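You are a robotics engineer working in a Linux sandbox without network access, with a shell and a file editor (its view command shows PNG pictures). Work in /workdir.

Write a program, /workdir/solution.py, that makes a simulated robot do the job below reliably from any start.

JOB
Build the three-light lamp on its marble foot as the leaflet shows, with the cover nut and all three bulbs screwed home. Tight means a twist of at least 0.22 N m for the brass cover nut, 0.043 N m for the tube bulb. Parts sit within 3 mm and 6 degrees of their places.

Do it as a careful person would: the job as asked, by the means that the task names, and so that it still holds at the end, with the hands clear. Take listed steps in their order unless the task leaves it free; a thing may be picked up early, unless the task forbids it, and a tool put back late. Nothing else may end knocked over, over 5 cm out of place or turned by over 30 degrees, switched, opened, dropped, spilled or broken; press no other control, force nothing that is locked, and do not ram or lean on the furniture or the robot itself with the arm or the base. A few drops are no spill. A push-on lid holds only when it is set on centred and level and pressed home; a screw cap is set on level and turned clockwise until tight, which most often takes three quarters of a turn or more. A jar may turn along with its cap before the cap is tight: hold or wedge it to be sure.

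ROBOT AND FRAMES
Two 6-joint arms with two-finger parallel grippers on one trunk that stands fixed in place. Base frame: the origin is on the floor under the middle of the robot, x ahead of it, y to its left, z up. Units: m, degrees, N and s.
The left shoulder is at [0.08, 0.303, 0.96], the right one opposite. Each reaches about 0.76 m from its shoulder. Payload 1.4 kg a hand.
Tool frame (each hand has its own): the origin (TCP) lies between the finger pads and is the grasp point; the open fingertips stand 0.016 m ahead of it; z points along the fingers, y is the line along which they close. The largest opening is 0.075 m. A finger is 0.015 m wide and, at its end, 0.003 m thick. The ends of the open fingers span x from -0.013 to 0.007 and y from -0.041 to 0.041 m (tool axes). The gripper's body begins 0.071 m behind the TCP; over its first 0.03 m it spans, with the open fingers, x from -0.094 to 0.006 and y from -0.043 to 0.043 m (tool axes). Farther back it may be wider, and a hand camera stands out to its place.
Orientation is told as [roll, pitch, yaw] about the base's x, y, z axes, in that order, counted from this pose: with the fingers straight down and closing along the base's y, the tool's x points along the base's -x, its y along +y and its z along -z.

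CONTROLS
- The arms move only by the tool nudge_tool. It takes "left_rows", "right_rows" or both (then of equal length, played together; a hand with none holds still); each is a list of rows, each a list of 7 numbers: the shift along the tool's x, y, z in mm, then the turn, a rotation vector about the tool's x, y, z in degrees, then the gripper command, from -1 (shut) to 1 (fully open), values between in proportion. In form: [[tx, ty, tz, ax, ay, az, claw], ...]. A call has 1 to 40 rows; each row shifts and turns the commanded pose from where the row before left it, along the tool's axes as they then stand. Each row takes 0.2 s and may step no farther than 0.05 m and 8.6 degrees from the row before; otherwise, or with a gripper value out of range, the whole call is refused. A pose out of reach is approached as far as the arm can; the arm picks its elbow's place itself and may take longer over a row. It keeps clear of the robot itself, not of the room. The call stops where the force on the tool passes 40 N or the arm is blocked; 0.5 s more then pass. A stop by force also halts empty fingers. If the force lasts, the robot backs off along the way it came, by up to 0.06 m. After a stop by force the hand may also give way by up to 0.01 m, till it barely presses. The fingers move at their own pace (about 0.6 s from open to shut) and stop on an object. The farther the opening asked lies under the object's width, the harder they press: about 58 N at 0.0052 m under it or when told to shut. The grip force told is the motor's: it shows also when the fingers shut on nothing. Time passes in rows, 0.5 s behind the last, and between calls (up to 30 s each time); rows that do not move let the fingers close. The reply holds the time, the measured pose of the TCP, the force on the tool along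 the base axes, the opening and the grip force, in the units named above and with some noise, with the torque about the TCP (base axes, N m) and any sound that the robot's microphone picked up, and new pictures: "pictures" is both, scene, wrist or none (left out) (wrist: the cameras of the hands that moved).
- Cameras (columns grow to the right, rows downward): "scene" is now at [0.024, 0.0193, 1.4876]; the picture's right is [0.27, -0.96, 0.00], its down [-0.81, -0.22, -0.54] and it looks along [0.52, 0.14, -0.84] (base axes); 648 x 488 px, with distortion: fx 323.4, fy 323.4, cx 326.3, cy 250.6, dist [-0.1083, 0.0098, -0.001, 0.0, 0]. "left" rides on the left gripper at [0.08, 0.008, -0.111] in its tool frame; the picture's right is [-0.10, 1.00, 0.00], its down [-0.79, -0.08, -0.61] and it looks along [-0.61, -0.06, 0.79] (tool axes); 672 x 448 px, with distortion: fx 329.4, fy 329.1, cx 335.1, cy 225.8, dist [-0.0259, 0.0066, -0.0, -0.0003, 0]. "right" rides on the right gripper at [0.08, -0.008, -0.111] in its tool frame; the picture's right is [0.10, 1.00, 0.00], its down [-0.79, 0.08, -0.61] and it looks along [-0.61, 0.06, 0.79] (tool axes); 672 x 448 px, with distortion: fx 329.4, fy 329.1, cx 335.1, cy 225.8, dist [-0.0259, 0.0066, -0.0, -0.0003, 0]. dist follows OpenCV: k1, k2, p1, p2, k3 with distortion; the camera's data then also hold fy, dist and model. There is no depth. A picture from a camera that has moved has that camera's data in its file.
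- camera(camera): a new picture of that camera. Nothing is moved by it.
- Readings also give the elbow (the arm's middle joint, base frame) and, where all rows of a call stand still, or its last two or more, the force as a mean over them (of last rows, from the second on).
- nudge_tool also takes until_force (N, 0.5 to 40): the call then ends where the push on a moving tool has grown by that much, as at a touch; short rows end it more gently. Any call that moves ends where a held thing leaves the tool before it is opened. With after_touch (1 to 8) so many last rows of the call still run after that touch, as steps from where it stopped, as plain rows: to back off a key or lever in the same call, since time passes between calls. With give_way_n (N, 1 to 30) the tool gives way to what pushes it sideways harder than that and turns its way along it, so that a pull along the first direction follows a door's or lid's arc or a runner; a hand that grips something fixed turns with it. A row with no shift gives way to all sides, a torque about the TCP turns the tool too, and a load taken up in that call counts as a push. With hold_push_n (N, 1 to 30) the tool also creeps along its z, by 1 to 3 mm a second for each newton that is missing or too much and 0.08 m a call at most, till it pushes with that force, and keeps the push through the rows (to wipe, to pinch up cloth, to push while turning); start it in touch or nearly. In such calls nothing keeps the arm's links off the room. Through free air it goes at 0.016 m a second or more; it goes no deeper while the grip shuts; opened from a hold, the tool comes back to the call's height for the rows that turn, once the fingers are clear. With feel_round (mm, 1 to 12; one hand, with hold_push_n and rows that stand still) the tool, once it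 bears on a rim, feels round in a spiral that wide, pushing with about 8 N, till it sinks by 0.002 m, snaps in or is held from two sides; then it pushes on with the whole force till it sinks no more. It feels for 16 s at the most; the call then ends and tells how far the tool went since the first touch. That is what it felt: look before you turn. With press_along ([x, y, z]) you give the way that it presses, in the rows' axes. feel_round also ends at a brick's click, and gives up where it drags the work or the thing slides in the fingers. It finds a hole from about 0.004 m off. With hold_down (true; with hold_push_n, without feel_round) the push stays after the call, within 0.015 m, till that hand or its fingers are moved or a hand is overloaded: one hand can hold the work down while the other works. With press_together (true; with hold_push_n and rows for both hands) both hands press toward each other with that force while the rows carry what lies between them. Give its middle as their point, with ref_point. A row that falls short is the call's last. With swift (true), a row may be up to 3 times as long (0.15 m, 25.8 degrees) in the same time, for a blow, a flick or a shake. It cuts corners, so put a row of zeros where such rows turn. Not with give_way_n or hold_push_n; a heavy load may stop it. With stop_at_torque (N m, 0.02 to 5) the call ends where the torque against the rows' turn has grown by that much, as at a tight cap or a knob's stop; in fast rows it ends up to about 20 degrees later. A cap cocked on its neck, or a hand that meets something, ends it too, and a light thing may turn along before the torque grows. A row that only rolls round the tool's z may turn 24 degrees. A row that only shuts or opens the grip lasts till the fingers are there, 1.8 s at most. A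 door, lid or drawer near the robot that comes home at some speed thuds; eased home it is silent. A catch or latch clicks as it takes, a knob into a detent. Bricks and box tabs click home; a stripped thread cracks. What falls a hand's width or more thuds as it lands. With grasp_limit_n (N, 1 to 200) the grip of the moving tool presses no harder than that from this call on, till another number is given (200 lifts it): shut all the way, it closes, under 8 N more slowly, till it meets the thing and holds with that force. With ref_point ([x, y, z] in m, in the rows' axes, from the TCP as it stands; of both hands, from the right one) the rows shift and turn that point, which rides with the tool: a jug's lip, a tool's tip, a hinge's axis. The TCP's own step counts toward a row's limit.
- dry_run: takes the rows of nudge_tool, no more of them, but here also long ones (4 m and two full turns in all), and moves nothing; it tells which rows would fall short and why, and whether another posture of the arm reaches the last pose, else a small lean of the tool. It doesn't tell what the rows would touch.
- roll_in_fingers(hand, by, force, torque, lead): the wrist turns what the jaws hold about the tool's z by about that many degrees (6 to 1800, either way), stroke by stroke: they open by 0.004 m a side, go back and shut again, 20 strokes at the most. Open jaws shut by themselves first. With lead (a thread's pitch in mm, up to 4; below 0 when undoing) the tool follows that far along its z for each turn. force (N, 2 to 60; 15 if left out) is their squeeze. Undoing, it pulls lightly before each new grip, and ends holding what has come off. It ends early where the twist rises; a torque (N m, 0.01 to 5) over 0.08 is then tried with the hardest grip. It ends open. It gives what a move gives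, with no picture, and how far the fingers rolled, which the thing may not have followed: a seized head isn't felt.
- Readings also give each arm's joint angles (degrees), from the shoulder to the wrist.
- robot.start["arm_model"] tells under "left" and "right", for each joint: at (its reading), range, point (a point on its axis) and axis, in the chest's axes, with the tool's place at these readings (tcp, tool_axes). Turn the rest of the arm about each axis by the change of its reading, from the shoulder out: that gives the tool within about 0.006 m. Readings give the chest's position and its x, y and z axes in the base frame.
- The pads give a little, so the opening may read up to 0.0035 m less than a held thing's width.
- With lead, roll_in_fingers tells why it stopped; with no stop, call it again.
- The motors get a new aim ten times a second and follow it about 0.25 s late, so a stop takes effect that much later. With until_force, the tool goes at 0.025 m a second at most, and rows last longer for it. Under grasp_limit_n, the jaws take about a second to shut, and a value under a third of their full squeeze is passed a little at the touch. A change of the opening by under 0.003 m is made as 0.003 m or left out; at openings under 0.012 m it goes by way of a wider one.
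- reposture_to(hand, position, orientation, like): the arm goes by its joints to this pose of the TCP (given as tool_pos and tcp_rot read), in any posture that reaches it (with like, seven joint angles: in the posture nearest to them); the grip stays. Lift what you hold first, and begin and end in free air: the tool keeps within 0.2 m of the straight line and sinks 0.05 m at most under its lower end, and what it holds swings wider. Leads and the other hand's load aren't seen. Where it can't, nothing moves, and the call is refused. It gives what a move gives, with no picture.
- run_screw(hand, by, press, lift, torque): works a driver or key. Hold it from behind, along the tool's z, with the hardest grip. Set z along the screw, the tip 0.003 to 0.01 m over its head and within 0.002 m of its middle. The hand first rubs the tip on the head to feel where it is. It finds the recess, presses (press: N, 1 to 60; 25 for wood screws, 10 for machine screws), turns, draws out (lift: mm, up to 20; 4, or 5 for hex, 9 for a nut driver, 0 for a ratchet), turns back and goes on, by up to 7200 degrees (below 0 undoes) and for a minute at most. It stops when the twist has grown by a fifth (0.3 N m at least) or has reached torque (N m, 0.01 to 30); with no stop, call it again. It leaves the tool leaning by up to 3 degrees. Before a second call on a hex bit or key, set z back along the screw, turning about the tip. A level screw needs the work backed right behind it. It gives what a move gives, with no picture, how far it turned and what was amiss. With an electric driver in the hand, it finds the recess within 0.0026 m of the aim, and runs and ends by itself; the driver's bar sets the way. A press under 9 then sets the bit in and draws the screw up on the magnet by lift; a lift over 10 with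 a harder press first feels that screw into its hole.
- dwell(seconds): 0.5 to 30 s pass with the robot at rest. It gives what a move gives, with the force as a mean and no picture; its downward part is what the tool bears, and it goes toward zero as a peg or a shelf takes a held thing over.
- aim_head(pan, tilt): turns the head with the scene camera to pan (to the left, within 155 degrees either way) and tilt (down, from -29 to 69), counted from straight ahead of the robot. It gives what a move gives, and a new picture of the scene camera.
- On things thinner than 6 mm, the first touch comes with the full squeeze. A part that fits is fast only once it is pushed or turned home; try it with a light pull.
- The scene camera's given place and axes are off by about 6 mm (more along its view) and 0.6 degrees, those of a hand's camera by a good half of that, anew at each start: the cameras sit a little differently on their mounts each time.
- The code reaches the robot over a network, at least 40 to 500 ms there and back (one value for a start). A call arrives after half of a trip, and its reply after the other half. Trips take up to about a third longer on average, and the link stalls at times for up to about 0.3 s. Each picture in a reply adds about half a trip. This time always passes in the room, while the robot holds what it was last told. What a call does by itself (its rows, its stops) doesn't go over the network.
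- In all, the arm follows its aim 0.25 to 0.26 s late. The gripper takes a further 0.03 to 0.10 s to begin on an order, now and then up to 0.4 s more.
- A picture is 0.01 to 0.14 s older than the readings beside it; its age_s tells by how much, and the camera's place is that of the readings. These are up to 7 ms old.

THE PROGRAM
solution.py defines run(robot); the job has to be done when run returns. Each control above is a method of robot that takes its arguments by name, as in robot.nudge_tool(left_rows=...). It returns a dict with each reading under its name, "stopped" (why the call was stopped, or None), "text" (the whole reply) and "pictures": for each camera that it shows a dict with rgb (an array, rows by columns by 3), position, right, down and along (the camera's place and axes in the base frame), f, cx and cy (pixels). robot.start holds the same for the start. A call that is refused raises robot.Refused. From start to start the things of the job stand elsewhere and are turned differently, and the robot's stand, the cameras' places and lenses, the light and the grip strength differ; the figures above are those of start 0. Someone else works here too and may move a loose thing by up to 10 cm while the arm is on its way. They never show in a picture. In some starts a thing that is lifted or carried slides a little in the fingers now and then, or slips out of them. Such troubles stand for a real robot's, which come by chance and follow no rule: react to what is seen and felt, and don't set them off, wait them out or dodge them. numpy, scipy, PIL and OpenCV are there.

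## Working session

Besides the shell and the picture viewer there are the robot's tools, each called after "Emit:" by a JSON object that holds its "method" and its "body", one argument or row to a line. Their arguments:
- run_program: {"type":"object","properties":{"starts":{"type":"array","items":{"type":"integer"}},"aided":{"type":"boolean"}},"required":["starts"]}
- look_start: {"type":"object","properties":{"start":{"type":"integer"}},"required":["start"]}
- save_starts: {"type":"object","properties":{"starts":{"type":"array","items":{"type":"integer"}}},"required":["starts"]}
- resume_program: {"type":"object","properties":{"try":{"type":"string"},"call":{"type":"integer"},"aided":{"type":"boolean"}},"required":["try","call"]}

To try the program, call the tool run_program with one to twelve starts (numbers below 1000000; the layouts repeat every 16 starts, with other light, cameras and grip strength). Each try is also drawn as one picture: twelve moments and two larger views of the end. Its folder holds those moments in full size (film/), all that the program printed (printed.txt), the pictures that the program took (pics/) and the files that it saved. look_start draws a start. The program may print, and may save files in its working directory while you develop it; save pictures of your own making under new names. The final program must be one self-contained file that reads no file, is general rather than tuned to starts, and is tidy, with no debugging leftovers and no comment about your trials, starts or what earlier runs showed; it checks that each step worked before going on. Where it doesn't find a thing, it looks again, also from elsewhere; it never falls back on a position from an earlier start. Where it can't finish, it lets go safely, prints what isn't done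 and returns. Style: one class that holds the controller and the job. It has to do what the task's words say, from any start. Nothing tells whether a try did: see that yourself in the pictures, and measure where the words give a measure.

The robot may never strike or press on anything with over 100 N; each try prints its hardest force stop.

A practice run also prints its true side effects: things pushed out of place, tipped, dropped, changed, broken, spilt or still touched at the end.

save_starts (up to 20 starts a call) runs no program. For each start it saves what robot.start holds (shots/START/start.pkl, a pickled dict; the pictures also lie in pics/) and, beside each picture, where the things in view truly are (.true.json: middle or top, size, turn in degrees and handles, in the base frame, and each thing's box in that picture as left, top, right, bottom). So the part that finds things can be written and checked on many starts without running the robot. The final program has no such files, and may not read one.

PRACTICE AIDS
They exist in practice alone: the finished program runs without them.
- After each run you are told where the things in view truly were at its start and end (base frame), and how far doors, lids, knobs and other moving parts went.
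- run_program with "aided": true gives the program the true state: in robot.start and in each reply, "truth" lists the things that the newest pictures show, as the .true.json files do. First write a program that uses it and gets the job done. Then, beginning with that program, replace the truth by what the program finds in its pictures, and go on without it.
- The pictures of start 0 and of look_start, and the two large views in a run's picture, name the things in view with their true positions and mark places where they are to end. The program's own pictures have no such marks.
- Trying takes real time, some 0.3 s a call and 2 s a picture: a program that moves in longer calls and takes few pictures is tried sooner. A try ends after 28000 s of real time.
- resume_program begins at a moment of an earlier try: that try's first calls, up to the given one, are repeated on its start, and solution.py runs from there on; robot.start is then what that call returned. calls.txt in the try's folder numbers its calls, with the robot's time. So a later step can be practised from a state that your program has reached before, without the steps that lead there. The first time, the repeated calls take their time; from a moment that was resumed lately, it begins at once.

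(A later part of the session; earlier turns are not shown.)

View /workdir/tmp/sc0.png

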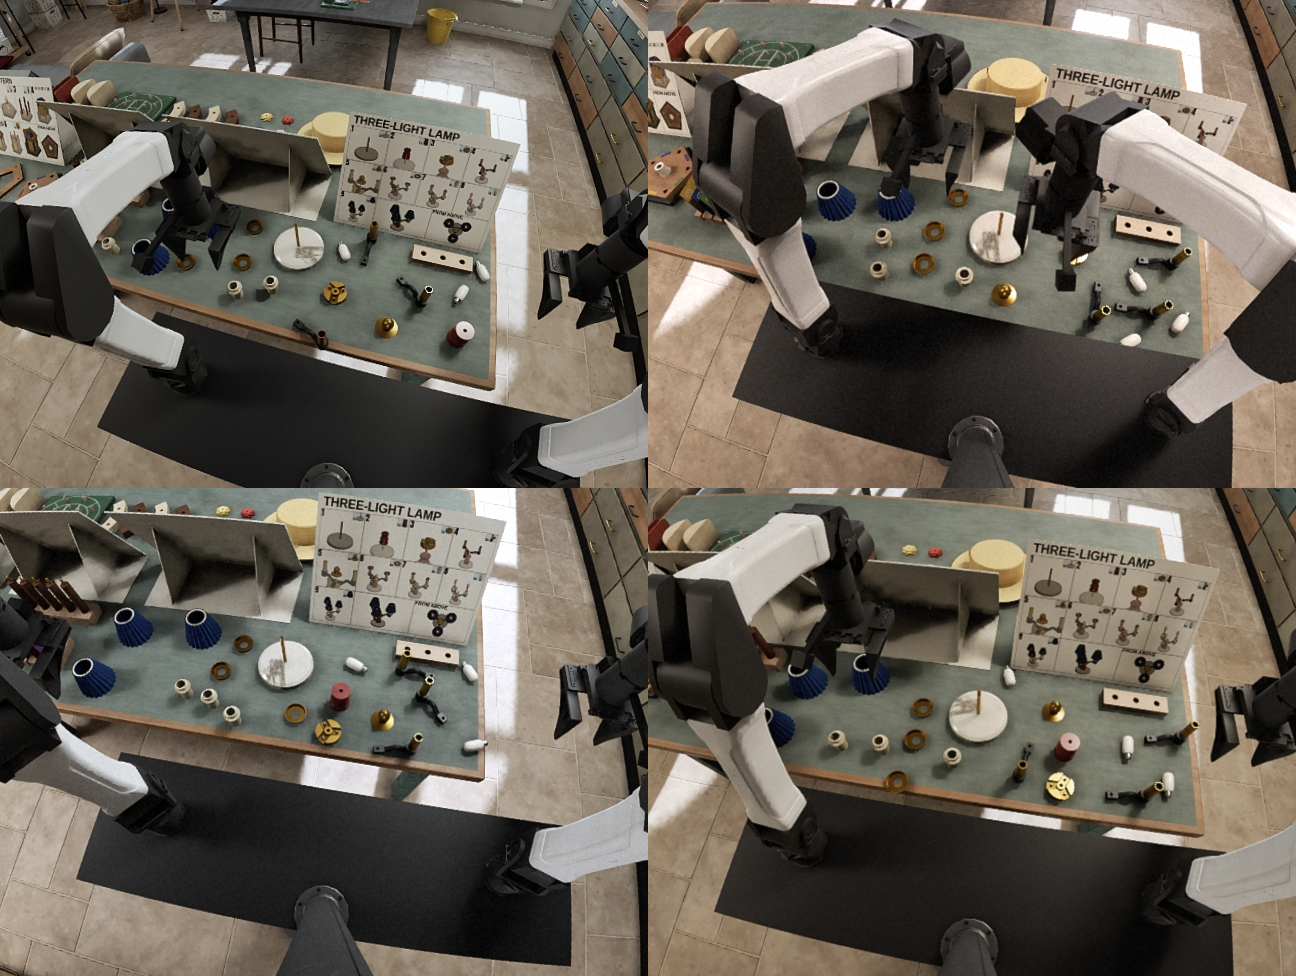

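View /workdir/tmp/sc1.png

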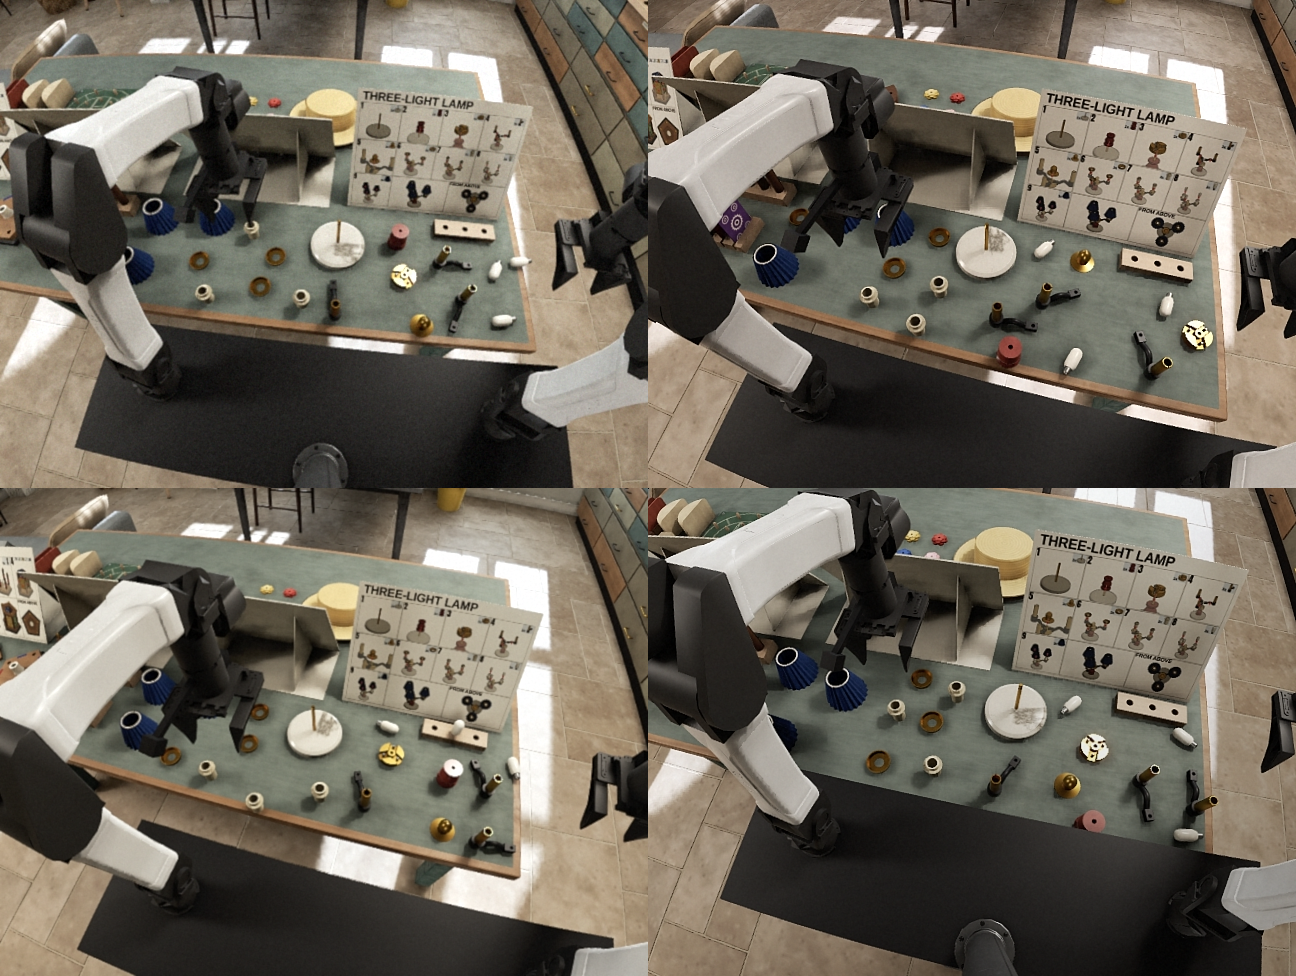

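View /workdir/tmp/sc2.png

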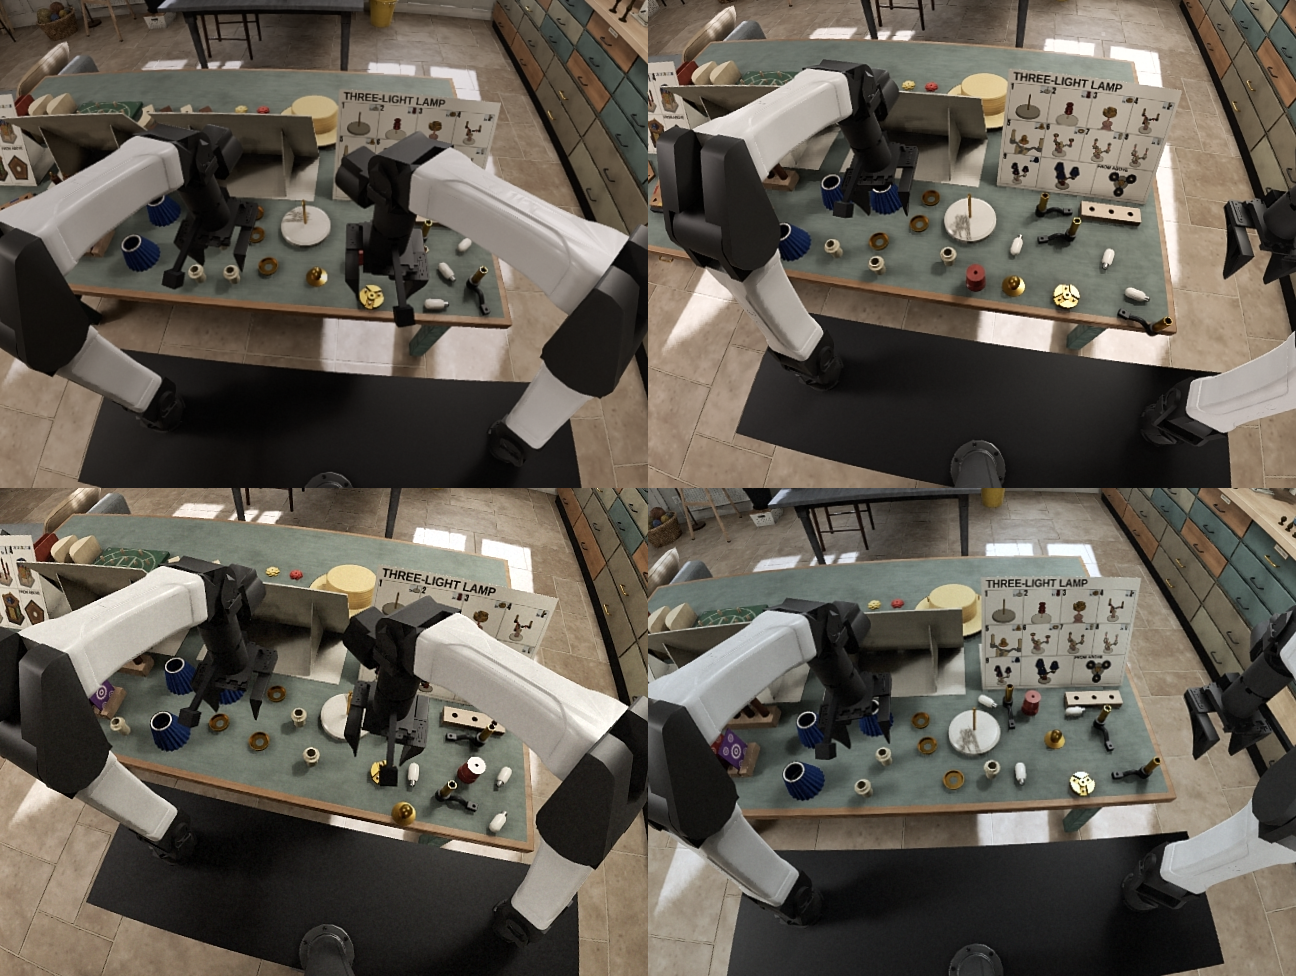

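View /workdir/tmp/sc3.png

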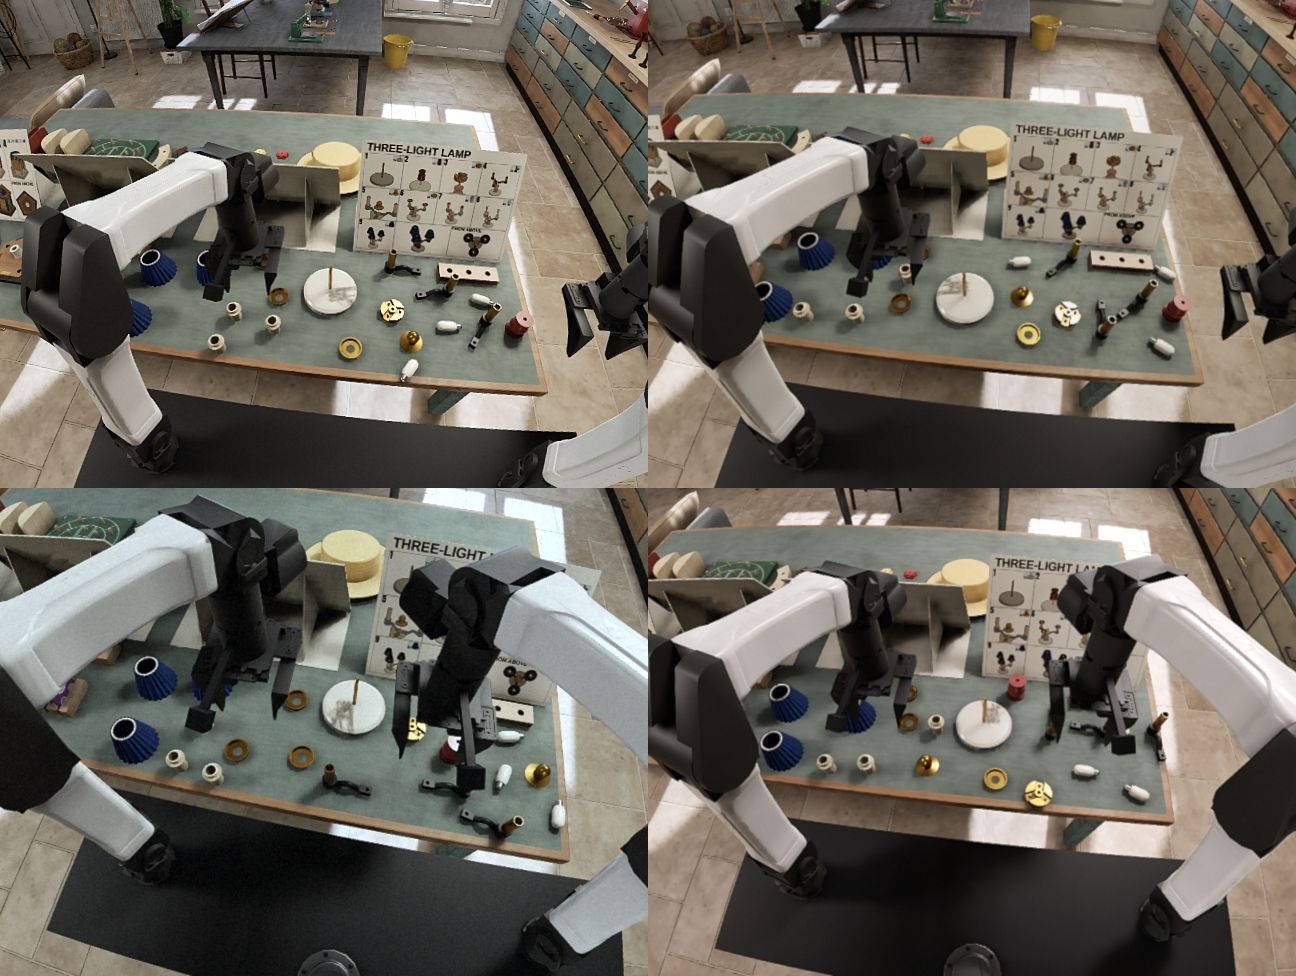

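```bash
cd /workdir; cat > devlib.py <<'EOF'
import numpy as np, cv2, pickle
from scipy.spatial.transform import Rotation as Rot
R0=np.diag([-1.,1,-1])
def rpy2R(r): return Rot.from_euler('xyz',r,degrees=True).as_matrix()@R0
def R2rpy(R): return Rot.from_matrix(R@R0).as_euler('xyz',degrees=True)
class Dev:
    def __init__(s,robot):
        s.robot=robot; s.last=robot.start; s.claw={'left':1,'right':1}
        s.cmd={h:s.pose(h) for h in ('left','right')}
    def pose(s,h): return np.array(s.last[h+'_tool_pos']),rpy2R(s.last[h+'_tcp_rot'])
    def rows(s,h,p,R,frm,step=0.03,astep=7):
        p0,Ra=frm
        rv=Rot.from_matrix(Ra.T@R).as_rotvec()
        n=int(max(1,np.ceil(np.linalg.norm(p-p0)/step),np.ceil(np.degrees(np.linalg.norm(rv))/astep)))
        rows=[];Rc=Ra
        for i in range(n):
            rows.append([float(v) for v in (*(Rc.T@(p-p0)/n*1000),*np.degrees(rv/n),s.claw[h])])
            Rc=Rc@Rot.from_rotvec(rv/n).as_matrix()
        return rows
    def move(s,h,p,rpy,frm='meas',**kw):
        p=np.array(p,float);R=rpy2R(rpy)
        rows=s.rows(h,p,R,s.pose(h) if frm=='meas' else s.cmd[h])
        s.last=s.robot.nudge_tool(**{h+'_rows':rows},**kw); s.cmd[h]=(p,R)
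        q,Q=s.pose(h)
        print(h,'t',s.last['clock'],'want',p,rpy,'err mm',np.round((q-p)*1000,1),'rot',np.round(np.degrees(Rot.from_matrix(Q@R.T).as_rotvec()),1),'F',s.last[h+'_force'],s.last['stopped'])
        return s.last
EOF
cat > solution.py <<'EOF'
import sys, os
sys.path.insert(0,'/workdir')
from devlib import *
def run(robot):
    print(os.getcwd(), os.listdir('.'), os.cpu_count())
    d=Dev(robot)
    r=d.move('right',[0.35,-0.15,1.0],[0,-20,0],pictures='wrist')
    print(r['text'])
    for i in range(2):
        r=d.last=robot.nudge_tool(right_rows=[[0,0,0,0,0,0,1]]*2); print(r['right_tool_pos'],r['right_tcp_rot'])
    d.move('right',[0.50,-0.14,1.0],[0,-30,0],pictures='wrist')
    d.move('right',[0.56,-0.07,1.03],[0,-30,0],pictures='wrist')
    d.move('right',[0.56,-0.22,1.03],[0,-30,0],pictures='wrist')
    d.move('right',[0.54,-0.22,0.93],[0,-30,0],pictures='wrist')
    d.move('right',[0.54,-0.07,0.93],[0,-30,0],pictures='both')
    print(d.last['text'])
EOF
```

```text
(no output)
```

Emit:
{"method": "run_program", "body": {
  "starts": [0],
  "aided": true
}}

```text
start 0: the program ran to its end; ended at 13 s after 8 calls; force stops 0; side effects: none; picture: runs/003_start0/film.png
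truly, at the start (base frame, m): marble lamp foot middle [0.459, 0.216, 0.799], turned 2.0 degrees; turned red column middle [0.319, -0.221, 0.769], turned 145.0 degrees; brass arm hub middle [0.356, 0.088, 0.751], turned 32.0 degrees; black lamp arm middle [0.411, -0.098, 0.78], turned -129.0 degrees; brass drip cup middle [0.338, 0.5, 0.745], turned -7.0 degrees; cream candle sleeve middle [0.291, 0.326, 0.765], turned -117.0 degrees; indigo candle shade middle [0.32, 0.6, 0.775], turned -90.0 degrees; black lamp arm middle [0.506, 0.033, 0.78], turned -4.0 degrees; brass drip cup middle [0.379, 0.349, 0.745], turned 33.0 degrees; cream candle sleeve middle [0.317, 0.73, 0.765], turned -89.0 degrees; indigo candle shade middle [0.472, 0.597, 0.775], turned -110.0 degrees; black lamp arm middle [0.239, 0.117, 0.78], turned -114.0 degrees; brass drip cup middle [0.497, 0.362, 0.745], turned -64.0 degrees; cream candle sleeve middle [0.328, 0.245, 0.765], turned 114.0 degrees; indigo candle shade middle [0.476, 0.466, 0.775], turned -92.0 degrees; brass cover nut middle [0.304, -0.052, 0.761], turned 99.0 degrees
truly, at the end (base frame, m): marble lamp foot middle [0.459, 0.216, 0.799], turned 2.0 degrees; turned red column middle [0.319, -0.221, 0.769], turned 145.0 degrees; brass arm hub middle [0.356, 0.088, 0.751], turned 32.0 degrees; black lamp arm middle [0.411, -0.098, 0.78], turned -129.0 degrees; brass drip cup middle [0.338, 0.5, 0.745], turned -7.0 degrees; cream candle sleeve middle [0.291, 0.326, 0.765], turned -117.0 degrees; indigo candle shade middle [0.32, 0.6, 0.775], turned -90.0 degrees; black lamp arm middle [0.506, 0.033, 0.78], turned -4.0 degrees; brass drip cup middle [0.379, 0.349, 0.745], turned 33.0 degrees; cream candle sleeve middle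 [0.317, 0.73, 0.765], turned -89.0 degrees; indigo candle shade middle [0.472, 0.597, 0.775], turned -110.0 degrees; black lamp arm middle [0.239, 0.117, 0.78], turned -114.0 degrees; brass drip cup middle [0.497, 0.362, 0.745], turned -64.0 degrees; cream candle sleeve middle [0.328, 0.245, 0.765], turned 114.0 degrees; indigo candle shade middle [0.476, 0.466, 0.775], turned -92.0 degrees; brass cover nut middle [0.304, -0.052, 0.761], turned 99.0 degrees
/workdir/runs/003_start0 ['.link', 'solution.py', 'printed.txt', 'pics'] 2
right t 2.0 want [ 0.35 -0.15  1.  ] [0, -20, 0] err mm [-0.8 -1.   0.2] rot [0.  0.2 0. ] F [-1.5, -1.4, -1.5] None
clock: 2.0
left_tool_pos: [0.2581, 0.3386, 0.9636]
left_tcp_rot: [0.0, 0.1, 0.1]
left_force: [-0.3, -0.1, 0.6]
left_moment: [-0.03, -0.02, -0.01]
left_gripper_width: 0.075
left_grasp_force: 0.0
left_joint angles: [-9.1, -5.6, 0.0, 113.7, 72.0, 90.0, -9.0]
left_elbow: [0.0539, 0.299, 1.2231]
right_tool_pos: [0.3492, -0.151, 1.0002]
right_tcp_rot: [0.0, -19.8, 0.0]
right_force: [-1.5, -1.4, -1.5]
right_moment: [0.03, -0.01, 0.02]
right_gripper_width: 0.075
right_grasp_force: 0.1
right_joint angles: [28.5, 4.0, 0.0, 95.4, 63.0, 99.3, 27.1]
right_elbow: [0.0939, -0.2819, 1.2229]
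right joints allow a turn about the tool's z of: [90.0, -150.0]
chest position: [0.0, 0.0001, 0.96]
chest axes: [[1.0, 0.0, 0.0], [0.0, 1.0, 0.0], [0.0, 0.0, 1.0]]
head pan, tilt: [15.4, 57.5]
[0.3493, -0.1511, 1.0003] [0.0, -19.8, 0.0]
[0.3493, -0.1511, 1.0003] [0.0, -19.8, 0.0]
right t 6.1 want [ 0.5  -0.14  1.  ] [0, -30, 0] err mm [-1.2  1.7  0.8] rot [ 0.3 -0.1 -0.2] F [-2.8, -1.5, -1.0] None
right t 7.5 want [ 0.56 -0.07  1.03] [0, -30, 0] err mm [-17.2 -24.3  -6.3] rot [ 0.4 -1.3  0.1] F [-1.9, -1.2, -0.5] None
right t 9.3 want [ 0.56 -0.22  1.03] [0, -30, 0] err mm [-2.2  1.  -3.4] rot [-0.9  0.9 -0.1] F [-3.4, -1.7, -1.0] None
right t 10.8 want [ 0.54 -0.22  0.93] [0, -30, 0] err mm [ 0.2  0.  -2.8] rot [0.2 0.8 0.1] F [2.1, 0.7, 0.2] None
right t 12.8 want [ 0.54 -0.07  0.93] [0, -30, 0] err mm [-0.4  1.2  4.5] rot [ 0.3 -0.7  0.2] F [1.7, 0.6, 0.8] None
clock: 12.8
left_tool_pos: [0.2581, 0.3386, 0.9636]
left_tcp_rot: [0.0, 0.1, 0.1]
left_force: [-0.3, -0.8, -0.1]
left_moment: [-0.03, -0.03, 0.03]
left_gripper_width: 0.075
left_grasp_force: 0.1
left_joint angles: [-9.1, -5.6, 0.0, 113.7, 72.0, 90.0, -9.0]
left_elbow: [0.0539, 0.299, 1.2231]
right_tool_pos: [0.5396, -0.0688, 0.9345]
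right_tcp_rot: [0.4, -30.7, 0.0]
right_force: [1.7, 0.6, 0.8]
right_moment: [0.02, -0.01, 0.05]
right_gripper_width: 0.075
right_grasp_force: 0.0
right_joint angles: [28.0, 44.1, 0.0, 56.1, 52.0, 103.5, 24.5]
right_elbow: [0.2401, -0.2038, 1.1499]
right joints allow a turn about the tool's z of: [90.0, -140.0]
chest position: [0.0, 0.0001, 0.96]
chest axes: [[1.0, 0.0, 0.0], [0.0, 1.0, 0.0], [0.0, 0.0, 1.0]]
head pan, tilt: [15.4, 57.5]
```

```bash
cd /workdir; ls -R runs/003_start0; cat runs/003_start0/calls.txt; python3 -c "
import cv2,glob,numpy as np
fs=sorted(glob.glob('runs/003_start0/pics/*right.png'));print(fs)
ims=[cv2.imread(f)[::-1,::-1] for f in fs][-6:]
cv2.imwrite('tmp/a.png',np.vstack([np.hstack(ims[i:i+2]) for i in (0,2,4)]))
"
```

```text
runs/003_start0:
calls.txt
film
film.png
pics
printed.txt
solution.py

runs/003_start0/film:
00_0s.png
01_0s.png
02_6s.png
03_6s.png
04_6s.png
05_6s.png
06_13s.png
07_13s.png
08_13s.png
09_13s.png
10_13s.png
11_13s.png

runs/003_start0/pics:
000_left.json
000_left.png
000_right.json
000_right.png
000_scene.json
000_scene.png
001_right.json
001_right.png
004_right.json
004_right.png
006_right.json
006_right.png
007_right.json
007_right.png
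008_right.json
008_right.png
009_right.json
009_right.png
009_scene.json
009_scene.png
1 2.0 s nudge_tool
2 3.2 s nudge_tool
3 4.2 s nudge_tool
4 6.1 s nudge_tool
5 7.5 s nudge_tool
6 9.3 s nudge_tool
7 10.8 s nudge_tool
8 12.8 s nudge_tool
['runs/003_start0/pics/000_right.png', 'runs/003_start0/pics/001_right.png', 'runs/003_start0/pics/004_right.png', 'runs/003_start0/pics/006_right.png', 'runs/003_start0/pics/007_right.png', 'runs/003_start0/pics/008_right.png', 'runs/003_start0/pics/009_right.png']
```

View /workdir/tmp/a.png

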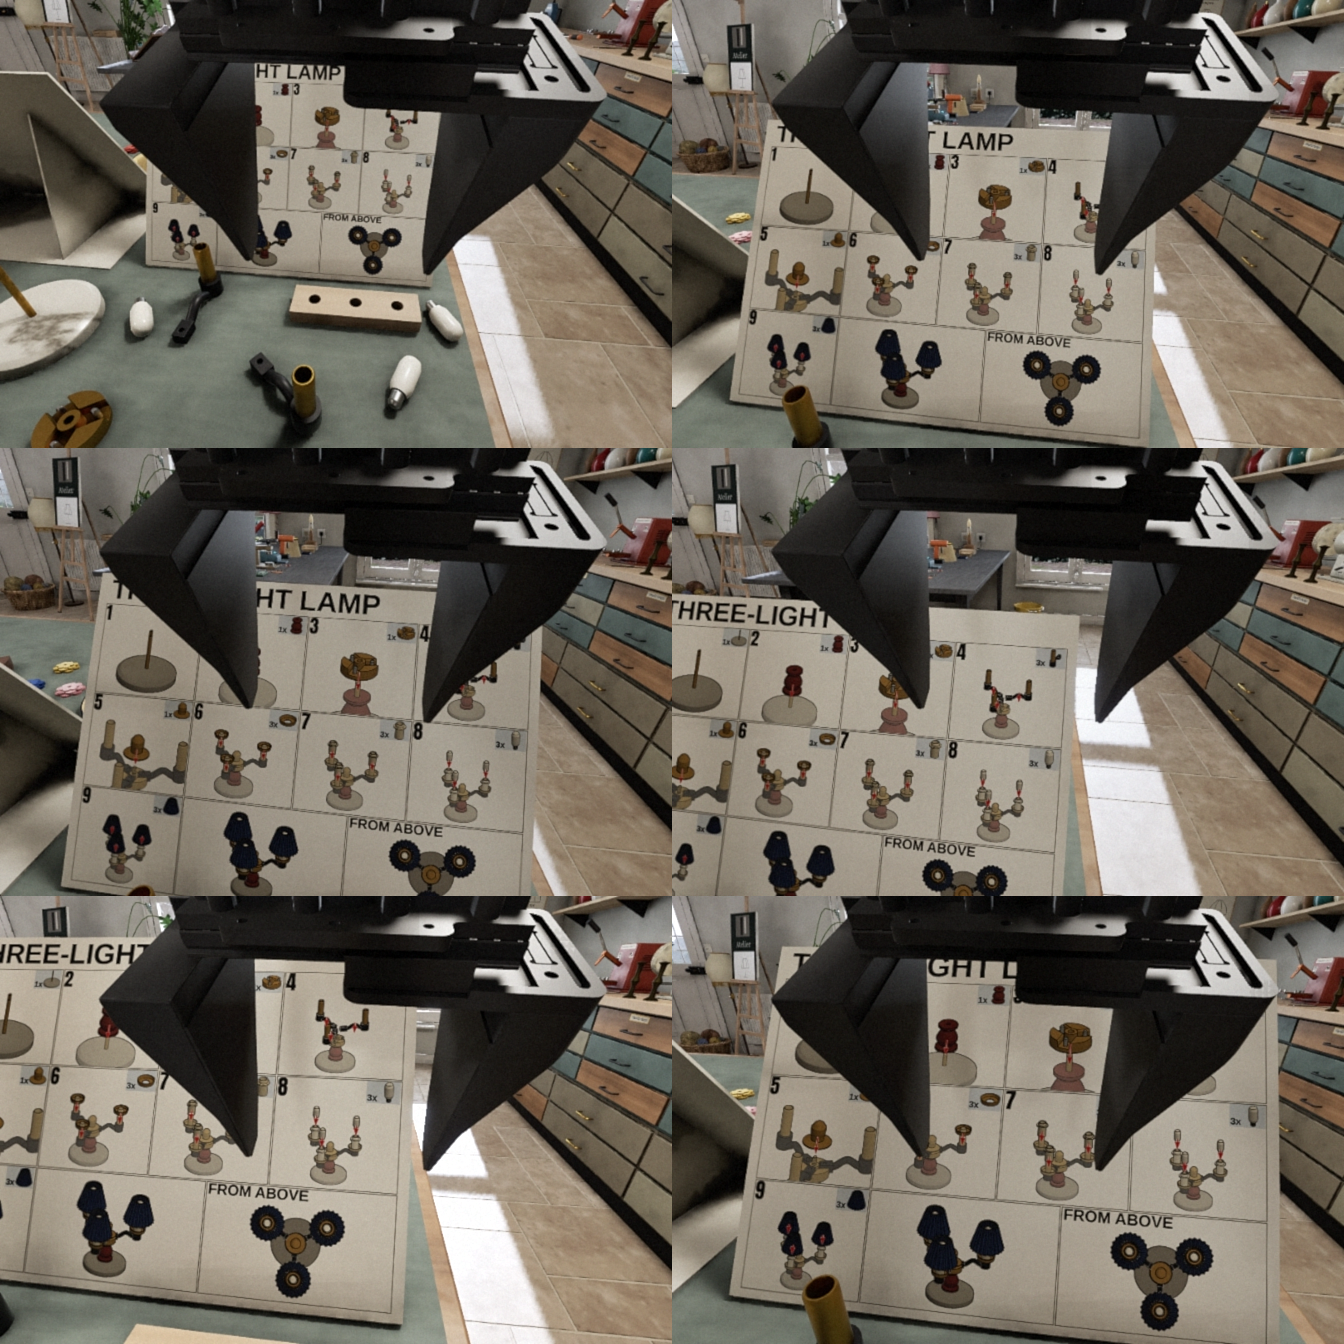

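```bash
cd /workdir; python3 -c "
import cv2,glob,numpy as np
a=cv2.imread('runs/003_start0/pics/009_right.png')[::-1,::-1][60:430,50:620]
b=cv2.imread('runs/003_start0/pics/008_right.png')[::-1,::-1][60:430,0:420]
f=lambda i,s:np.clip(cv2.resize(i,None,fx=s,fy=s,interpolation=cv2.INTER_CUBIC)*1.4,0,255).astype(np.uint8)
cv2.imwrite('tmp/a.png',f(a,2.6));cv2.imwrite('tmp/b.png',f(b,3))
"
```

```text
(no output)
```

View /workdir/tmp/a.png

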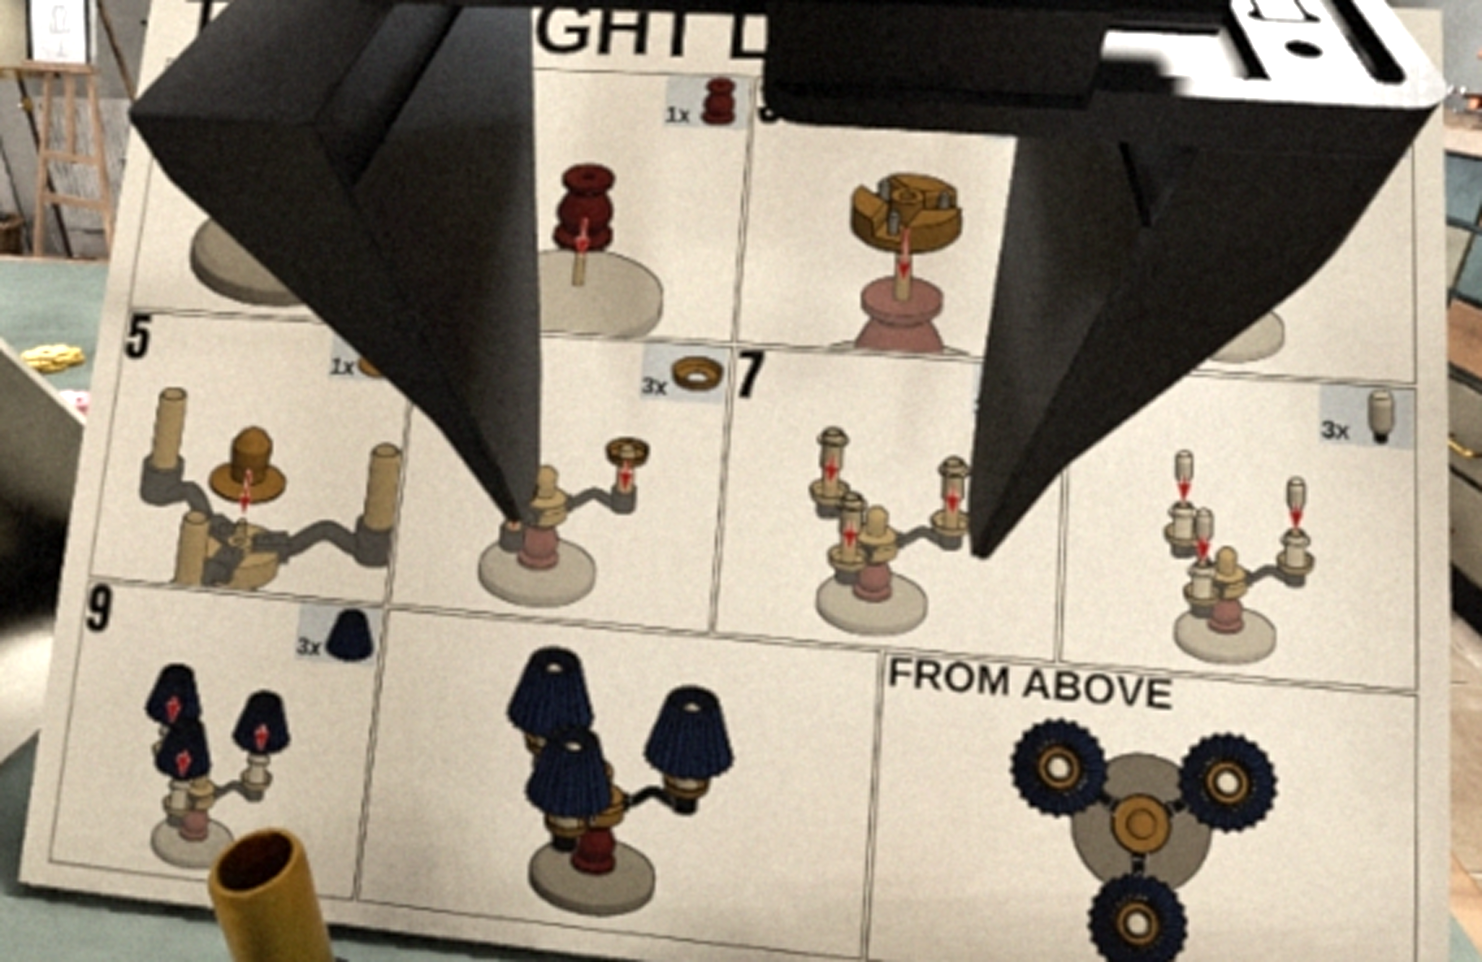

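View /workdir/runs/003_start0/film.png

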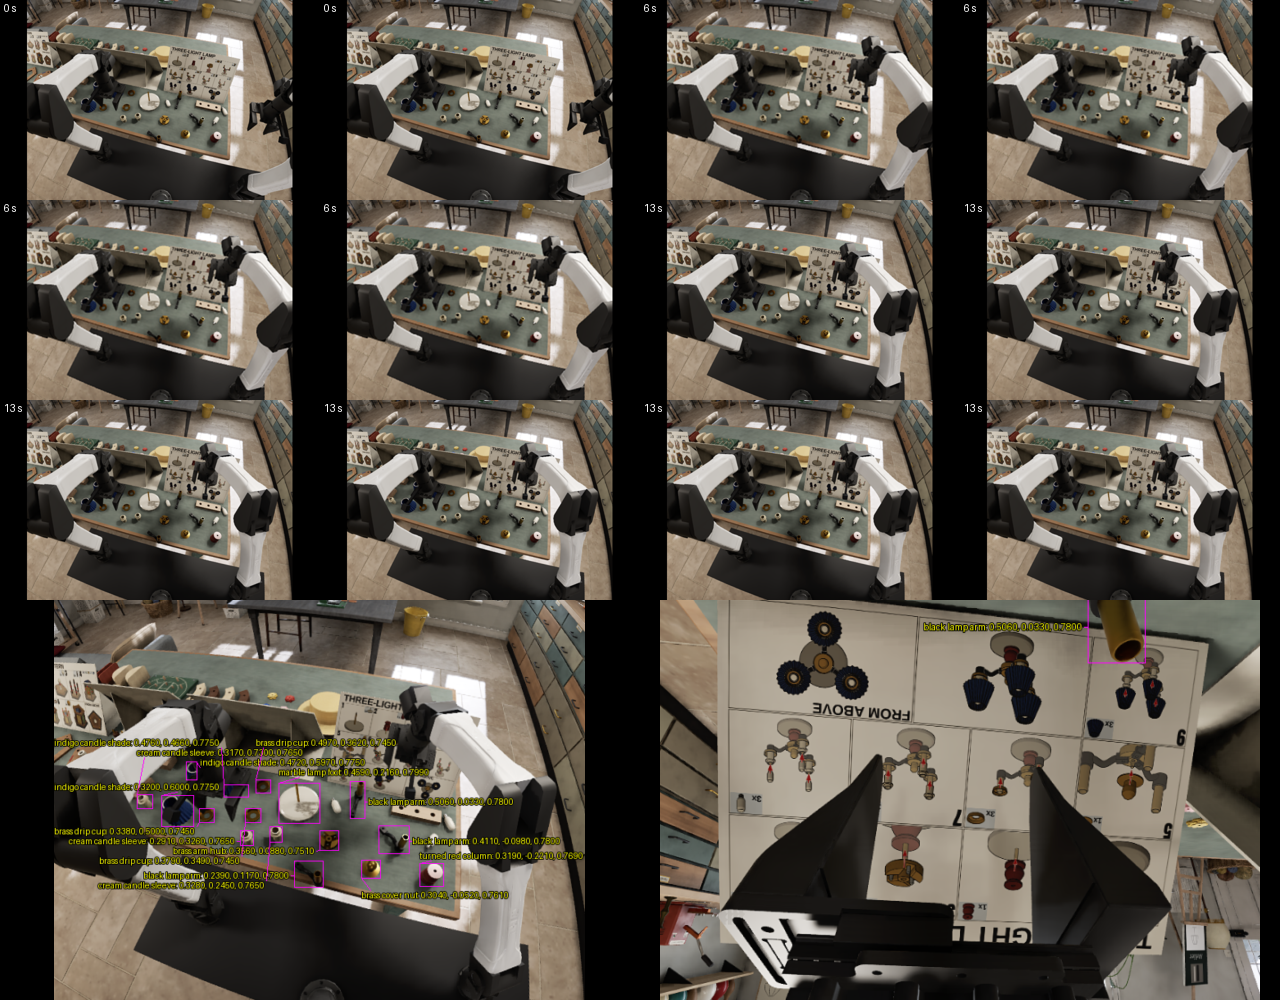

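```bash
cd /workdir; cat > devlib.py <<'EOF'
import numpy as np, cv2, pickle, time
from scipy.spatial.transform import Rotation as Rot
R0=np.diag([-1.,1,-1])
def rpy2R(r): return Rot.from_euler('xyz',r,degrees=True).as_matrix()@R0
def R2rpy(R): return Rot.from_matrix(R@R0).as_euler('xyz',degrees=True)
class Rec:
    """wraps robot, logs all calls"""
    def __init__(s,robot,name='log.pkl'):
        s._r=robot; s.start=robot.start; s.Refused=robot.Refused; s._f=open(name,'wb'); s._n=0; s._put('start',{},robot.start)
    def _put(s,name,kw,r):
        r2=dict(r)
        if 'pictures' in r2 and r2['pictures']:
            r2['pictures']={c:{k:(v if k!='rgb' else cv2.imencode('.png',v)[1]) for k,v in p.items()} for c,p in r['pictures'].items()}
        pickle.dump(dict(n=s._n,name=name,kw=kw,r=r2,wall=time.time()),s._f); s._f.flush()
    def __getattr__(s,name):
        f=getattr(s._r,name)
        def g(**kw):
            r=f(**kw); s._n+=1; s._put(name,kw,r); return r
        return g
def load(path,decode=True):
    out=[]
    with open(path,'rb') as f:
        while True:
            try: e=pickle.load(f)
            except Exception: break
            if decode and isinstance(e,dict) and 'r' in e:
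                for p in (e['r'].get('pictures') or {}).values(): p['rgb']=cv2.imdecode(p['rgb'],1)
            out.append(e)
    return out
class Dev:
    def __init__(s,robot):
        s.robot=Rec(robot); s.last=robot.start; s.claw={'left':1,'right':1}
        s.cmd={h:s.pose(h) for h in ('left','right')}; s.out=open('dev.txt','w')
    def say(s,*a): print(*a,file=s.out,flush=True)
    def pose(s,h): return np.array(s.last[h+'_tool_pos']),rpy2R(s.last[h+'_tcp_rot'])
    def rows(s,h,p,R,frm,step=0.03,astep=7):
        p0,Ra=frm
        rv=Rot.from_matrix(Ra.T@R).as_rotvec()
        n=int(max(1,np.ceil(np.linalg.norm(p-p0)/step),np.ceil(np.degrees(np.linalg.norm(rv))/astep)))
        rows=[];Rc=Ra
        for i in range(n):
            rows.append([float(v) for v in (*(Rc.T@(p-p0)/n*1000),*np.degrees(rv/n),s.claw[h])])
            Rc=Rc@Rot.from_rotvec(rv/n).as_matrix()
        return rows
    def move(s,h,p,rpy,frm='meas',**kw):
        p=np.array(p,float);R=rpy2R(rpy) if np.size(rpy)==3 else rpy
        rows=s.rows(h,p,R,s.pose(h) if frm=='meas' else s.cmd[h])
        s.last=s.robot.nudge_tool(**{h+'_rows':rows},**kw); s.cmd[h]=(p,R)
        q,Q=s.pose(h)
        s.say(s.robot._n,h,'t',s.last['clock'],'want',np.round(p,4),np.round(R2rpy(R),1),'err mm',np.round((q-p)*1000,1),'rot',np.round(np.degrees(Rot.from_matrix(Q@R.T).as_rotvec()),1),'F',s.last[h+'_force'],s.last['stopped'])
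        return s.last
    def raw(s,h,rows,**kw):
        p0,Ra=s.pose(h)
        s.last=s.robot.nudge_tool(**{h+'_rows':rows},**kw)
        q,Q=s.pose(h)
        s.say(s.robot._n,h,'t',s.last['clock'],'raw',np.round(np.sum(rows,0)[:6],2),'moved',np.round(Ra.T@(q-p0)*1000,1),np.round(np.degrees(Rot.from_matrix(Ra.T@Q).as_rotvec()),1),'pos',q,'F',s.last[h+'_force'],'w',s.last[h+'_gripper_width'],s.last[h+'_grasp_force'],s.last['stopped'])
        return s.last
EOF
cat > solution.py <<'EOF'
import sys, os
sys.path.insert(0,'/workdir')
from devlib import *
def run(robot):
    d=Dev(robot)
    d.move('right',[0.42,-0.05,0.92],[0,0,0])
    for ax in range(6):
        for sg in (1,-1):
            for i in range(6):
                r=[0,0,0,0,0,0,1]; r[ax]=sg*(1.0 if ax<3 else 0.5)
                d.raw('right',[r])
    for ax in range(3):
        for sg in (1,-1,1,-1):
            r=[0,0,0,0,0,0,1]; r[ax]=sg*2
            d.raw('right',[r]*5)
    for sg in (1,-1):
        d.raw('right',[[0,0,0,0,0,sg*20,1]]*3)
        d.raw('right',[[0,0,0,0,0,0,1]]*3)
    print(d.robot.dry_run(right_rows=[[500,0,0,0,0,0,1]])['text'])
    print(d.robot.dry_run(right_rows=[[0,0,0,0,0,170,1]]))
EOF
```

```text
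(no output)
```

Emit:
{"method": "run_program", "body": {
  "starts": [0]
}}

```text
start 0: the program ran to its end; ended at 91 s after 91 calls; force stops 0; side effects: none; picture: runs/004_start0/film.png
truly, at the start (base frame, m): marble lamp foot middle [0.459, 0.216, 0.799], turned 2.0 degrees; turned red column middle [0.319, -0.221, 0.769], turned 145.0 degrees; brass arm hub middle [0.356, 0.088, 0.751], turned 32.0 degrees; black lamp arm middle [0.411, -0.098, 0.78], turned -129.0 degrees; brass drip cup middle [0.338, 0.5, 0.745], turned -7.0 degrees; cream candle sleeve middle [0.291, 0.326, 0.765], turned -117.0 degrees; indigo candle shade middle [0.32, 0.6, 0.775], turned -90.0 degrees; black lamp arm middle [0.506, 0.033, 0.78], turned -4.0 degrees; brass drip cup middle [0.379, 0.349, 0.745], turned 33.0 degrees; cream candle sleeve middle [0.317, 0.73, 0.765], turned -89.0 degrees; indigo candle shade middle [0.472, 0.597, 0.775], turned -110.0 degrees; black lamp arm middle [0.239, 0.117, 0.78], turned -114.0 degrees; brass drip cup middle [0.497, 0.362, 0.745], turned -64.0 degrees; cream candle sleeve middle [0.328, 0.245, 0.765], turned 114.0 degrees; indigo candle shade middle [0.476, 0.466, 0.775], turned -92.0 degrees; brass cover nut middle [0.304, -0.052, 0.761], turned 99.0 degrees
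truly, at the end (base frame, m): marble lamp foot middle [0.459, 0.216, 0.799], turned 2.0 degrees; turned red column middle [0.319, -0.221, 0.769], turned 145.0 degrees; brass arm hub middle [0.356, 0.088, 0.751], turned 32.0 degrees; black lamp arm middle [0.411, -0.098, 0.78], turned -129.0 degrees; brass drip cup middle [0.338, 0.5, 0.745], turned -7.0 degrees; cream candle sleeve middle [0.291, 0.326, 0.765], turned -117.0 degrees; indigo candle shade middle [0.32, 0.6, 0.775], turned -90.0 degrees; black lamp arm middle [0.506, 0.033, 0.78], turned -4.0 degrees; brass drip cup middle [0.379, 0.349, 0.745], turned 33.0 degrees; cream candle sleeve middle [0.317, 0.73, 0.765], turned -89.0 degrees; indigo candle shade middle [0.472, 0.597, 0.775], turned -110.0 degrees; black lamp arm middle [0.239, 0.117, 0.78], turned -114.0 degrees; brass drip cup middle [0.497, 0.362, 0.745], turned -64.0 degrees; cream candle sleeve middle [0.328, 0.245, 0.765], turned 114.0 degrees; indigo candle shade middle [0.476, 0.466, 0.775], turned -92.0 degrees; brass cover nut middle [0.304, -0.052, 0.761], turned 99.0 degrees
right hand would fall short: row 1 (row 1: the arm would meet the robot's body; short by 0.072 m and 0.0 degrees; no clear posture reaches the last pose from here)
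{'stopped': None, 'text': 'right hand would fall short: row 1 (row 1: joint 6 at its end (1 is at the shoulder); short by 0.001 m and 81.0 degrees; no clear posture reaches the last pose from here)', 'right hand would fall short': 'row 1 (row 1: joint 6 at its end (1 is at the shoulder); short by 0.001 m and 81.0 degrees; no clear posture reaches the last pose from here)', 'pictures': {}}
```

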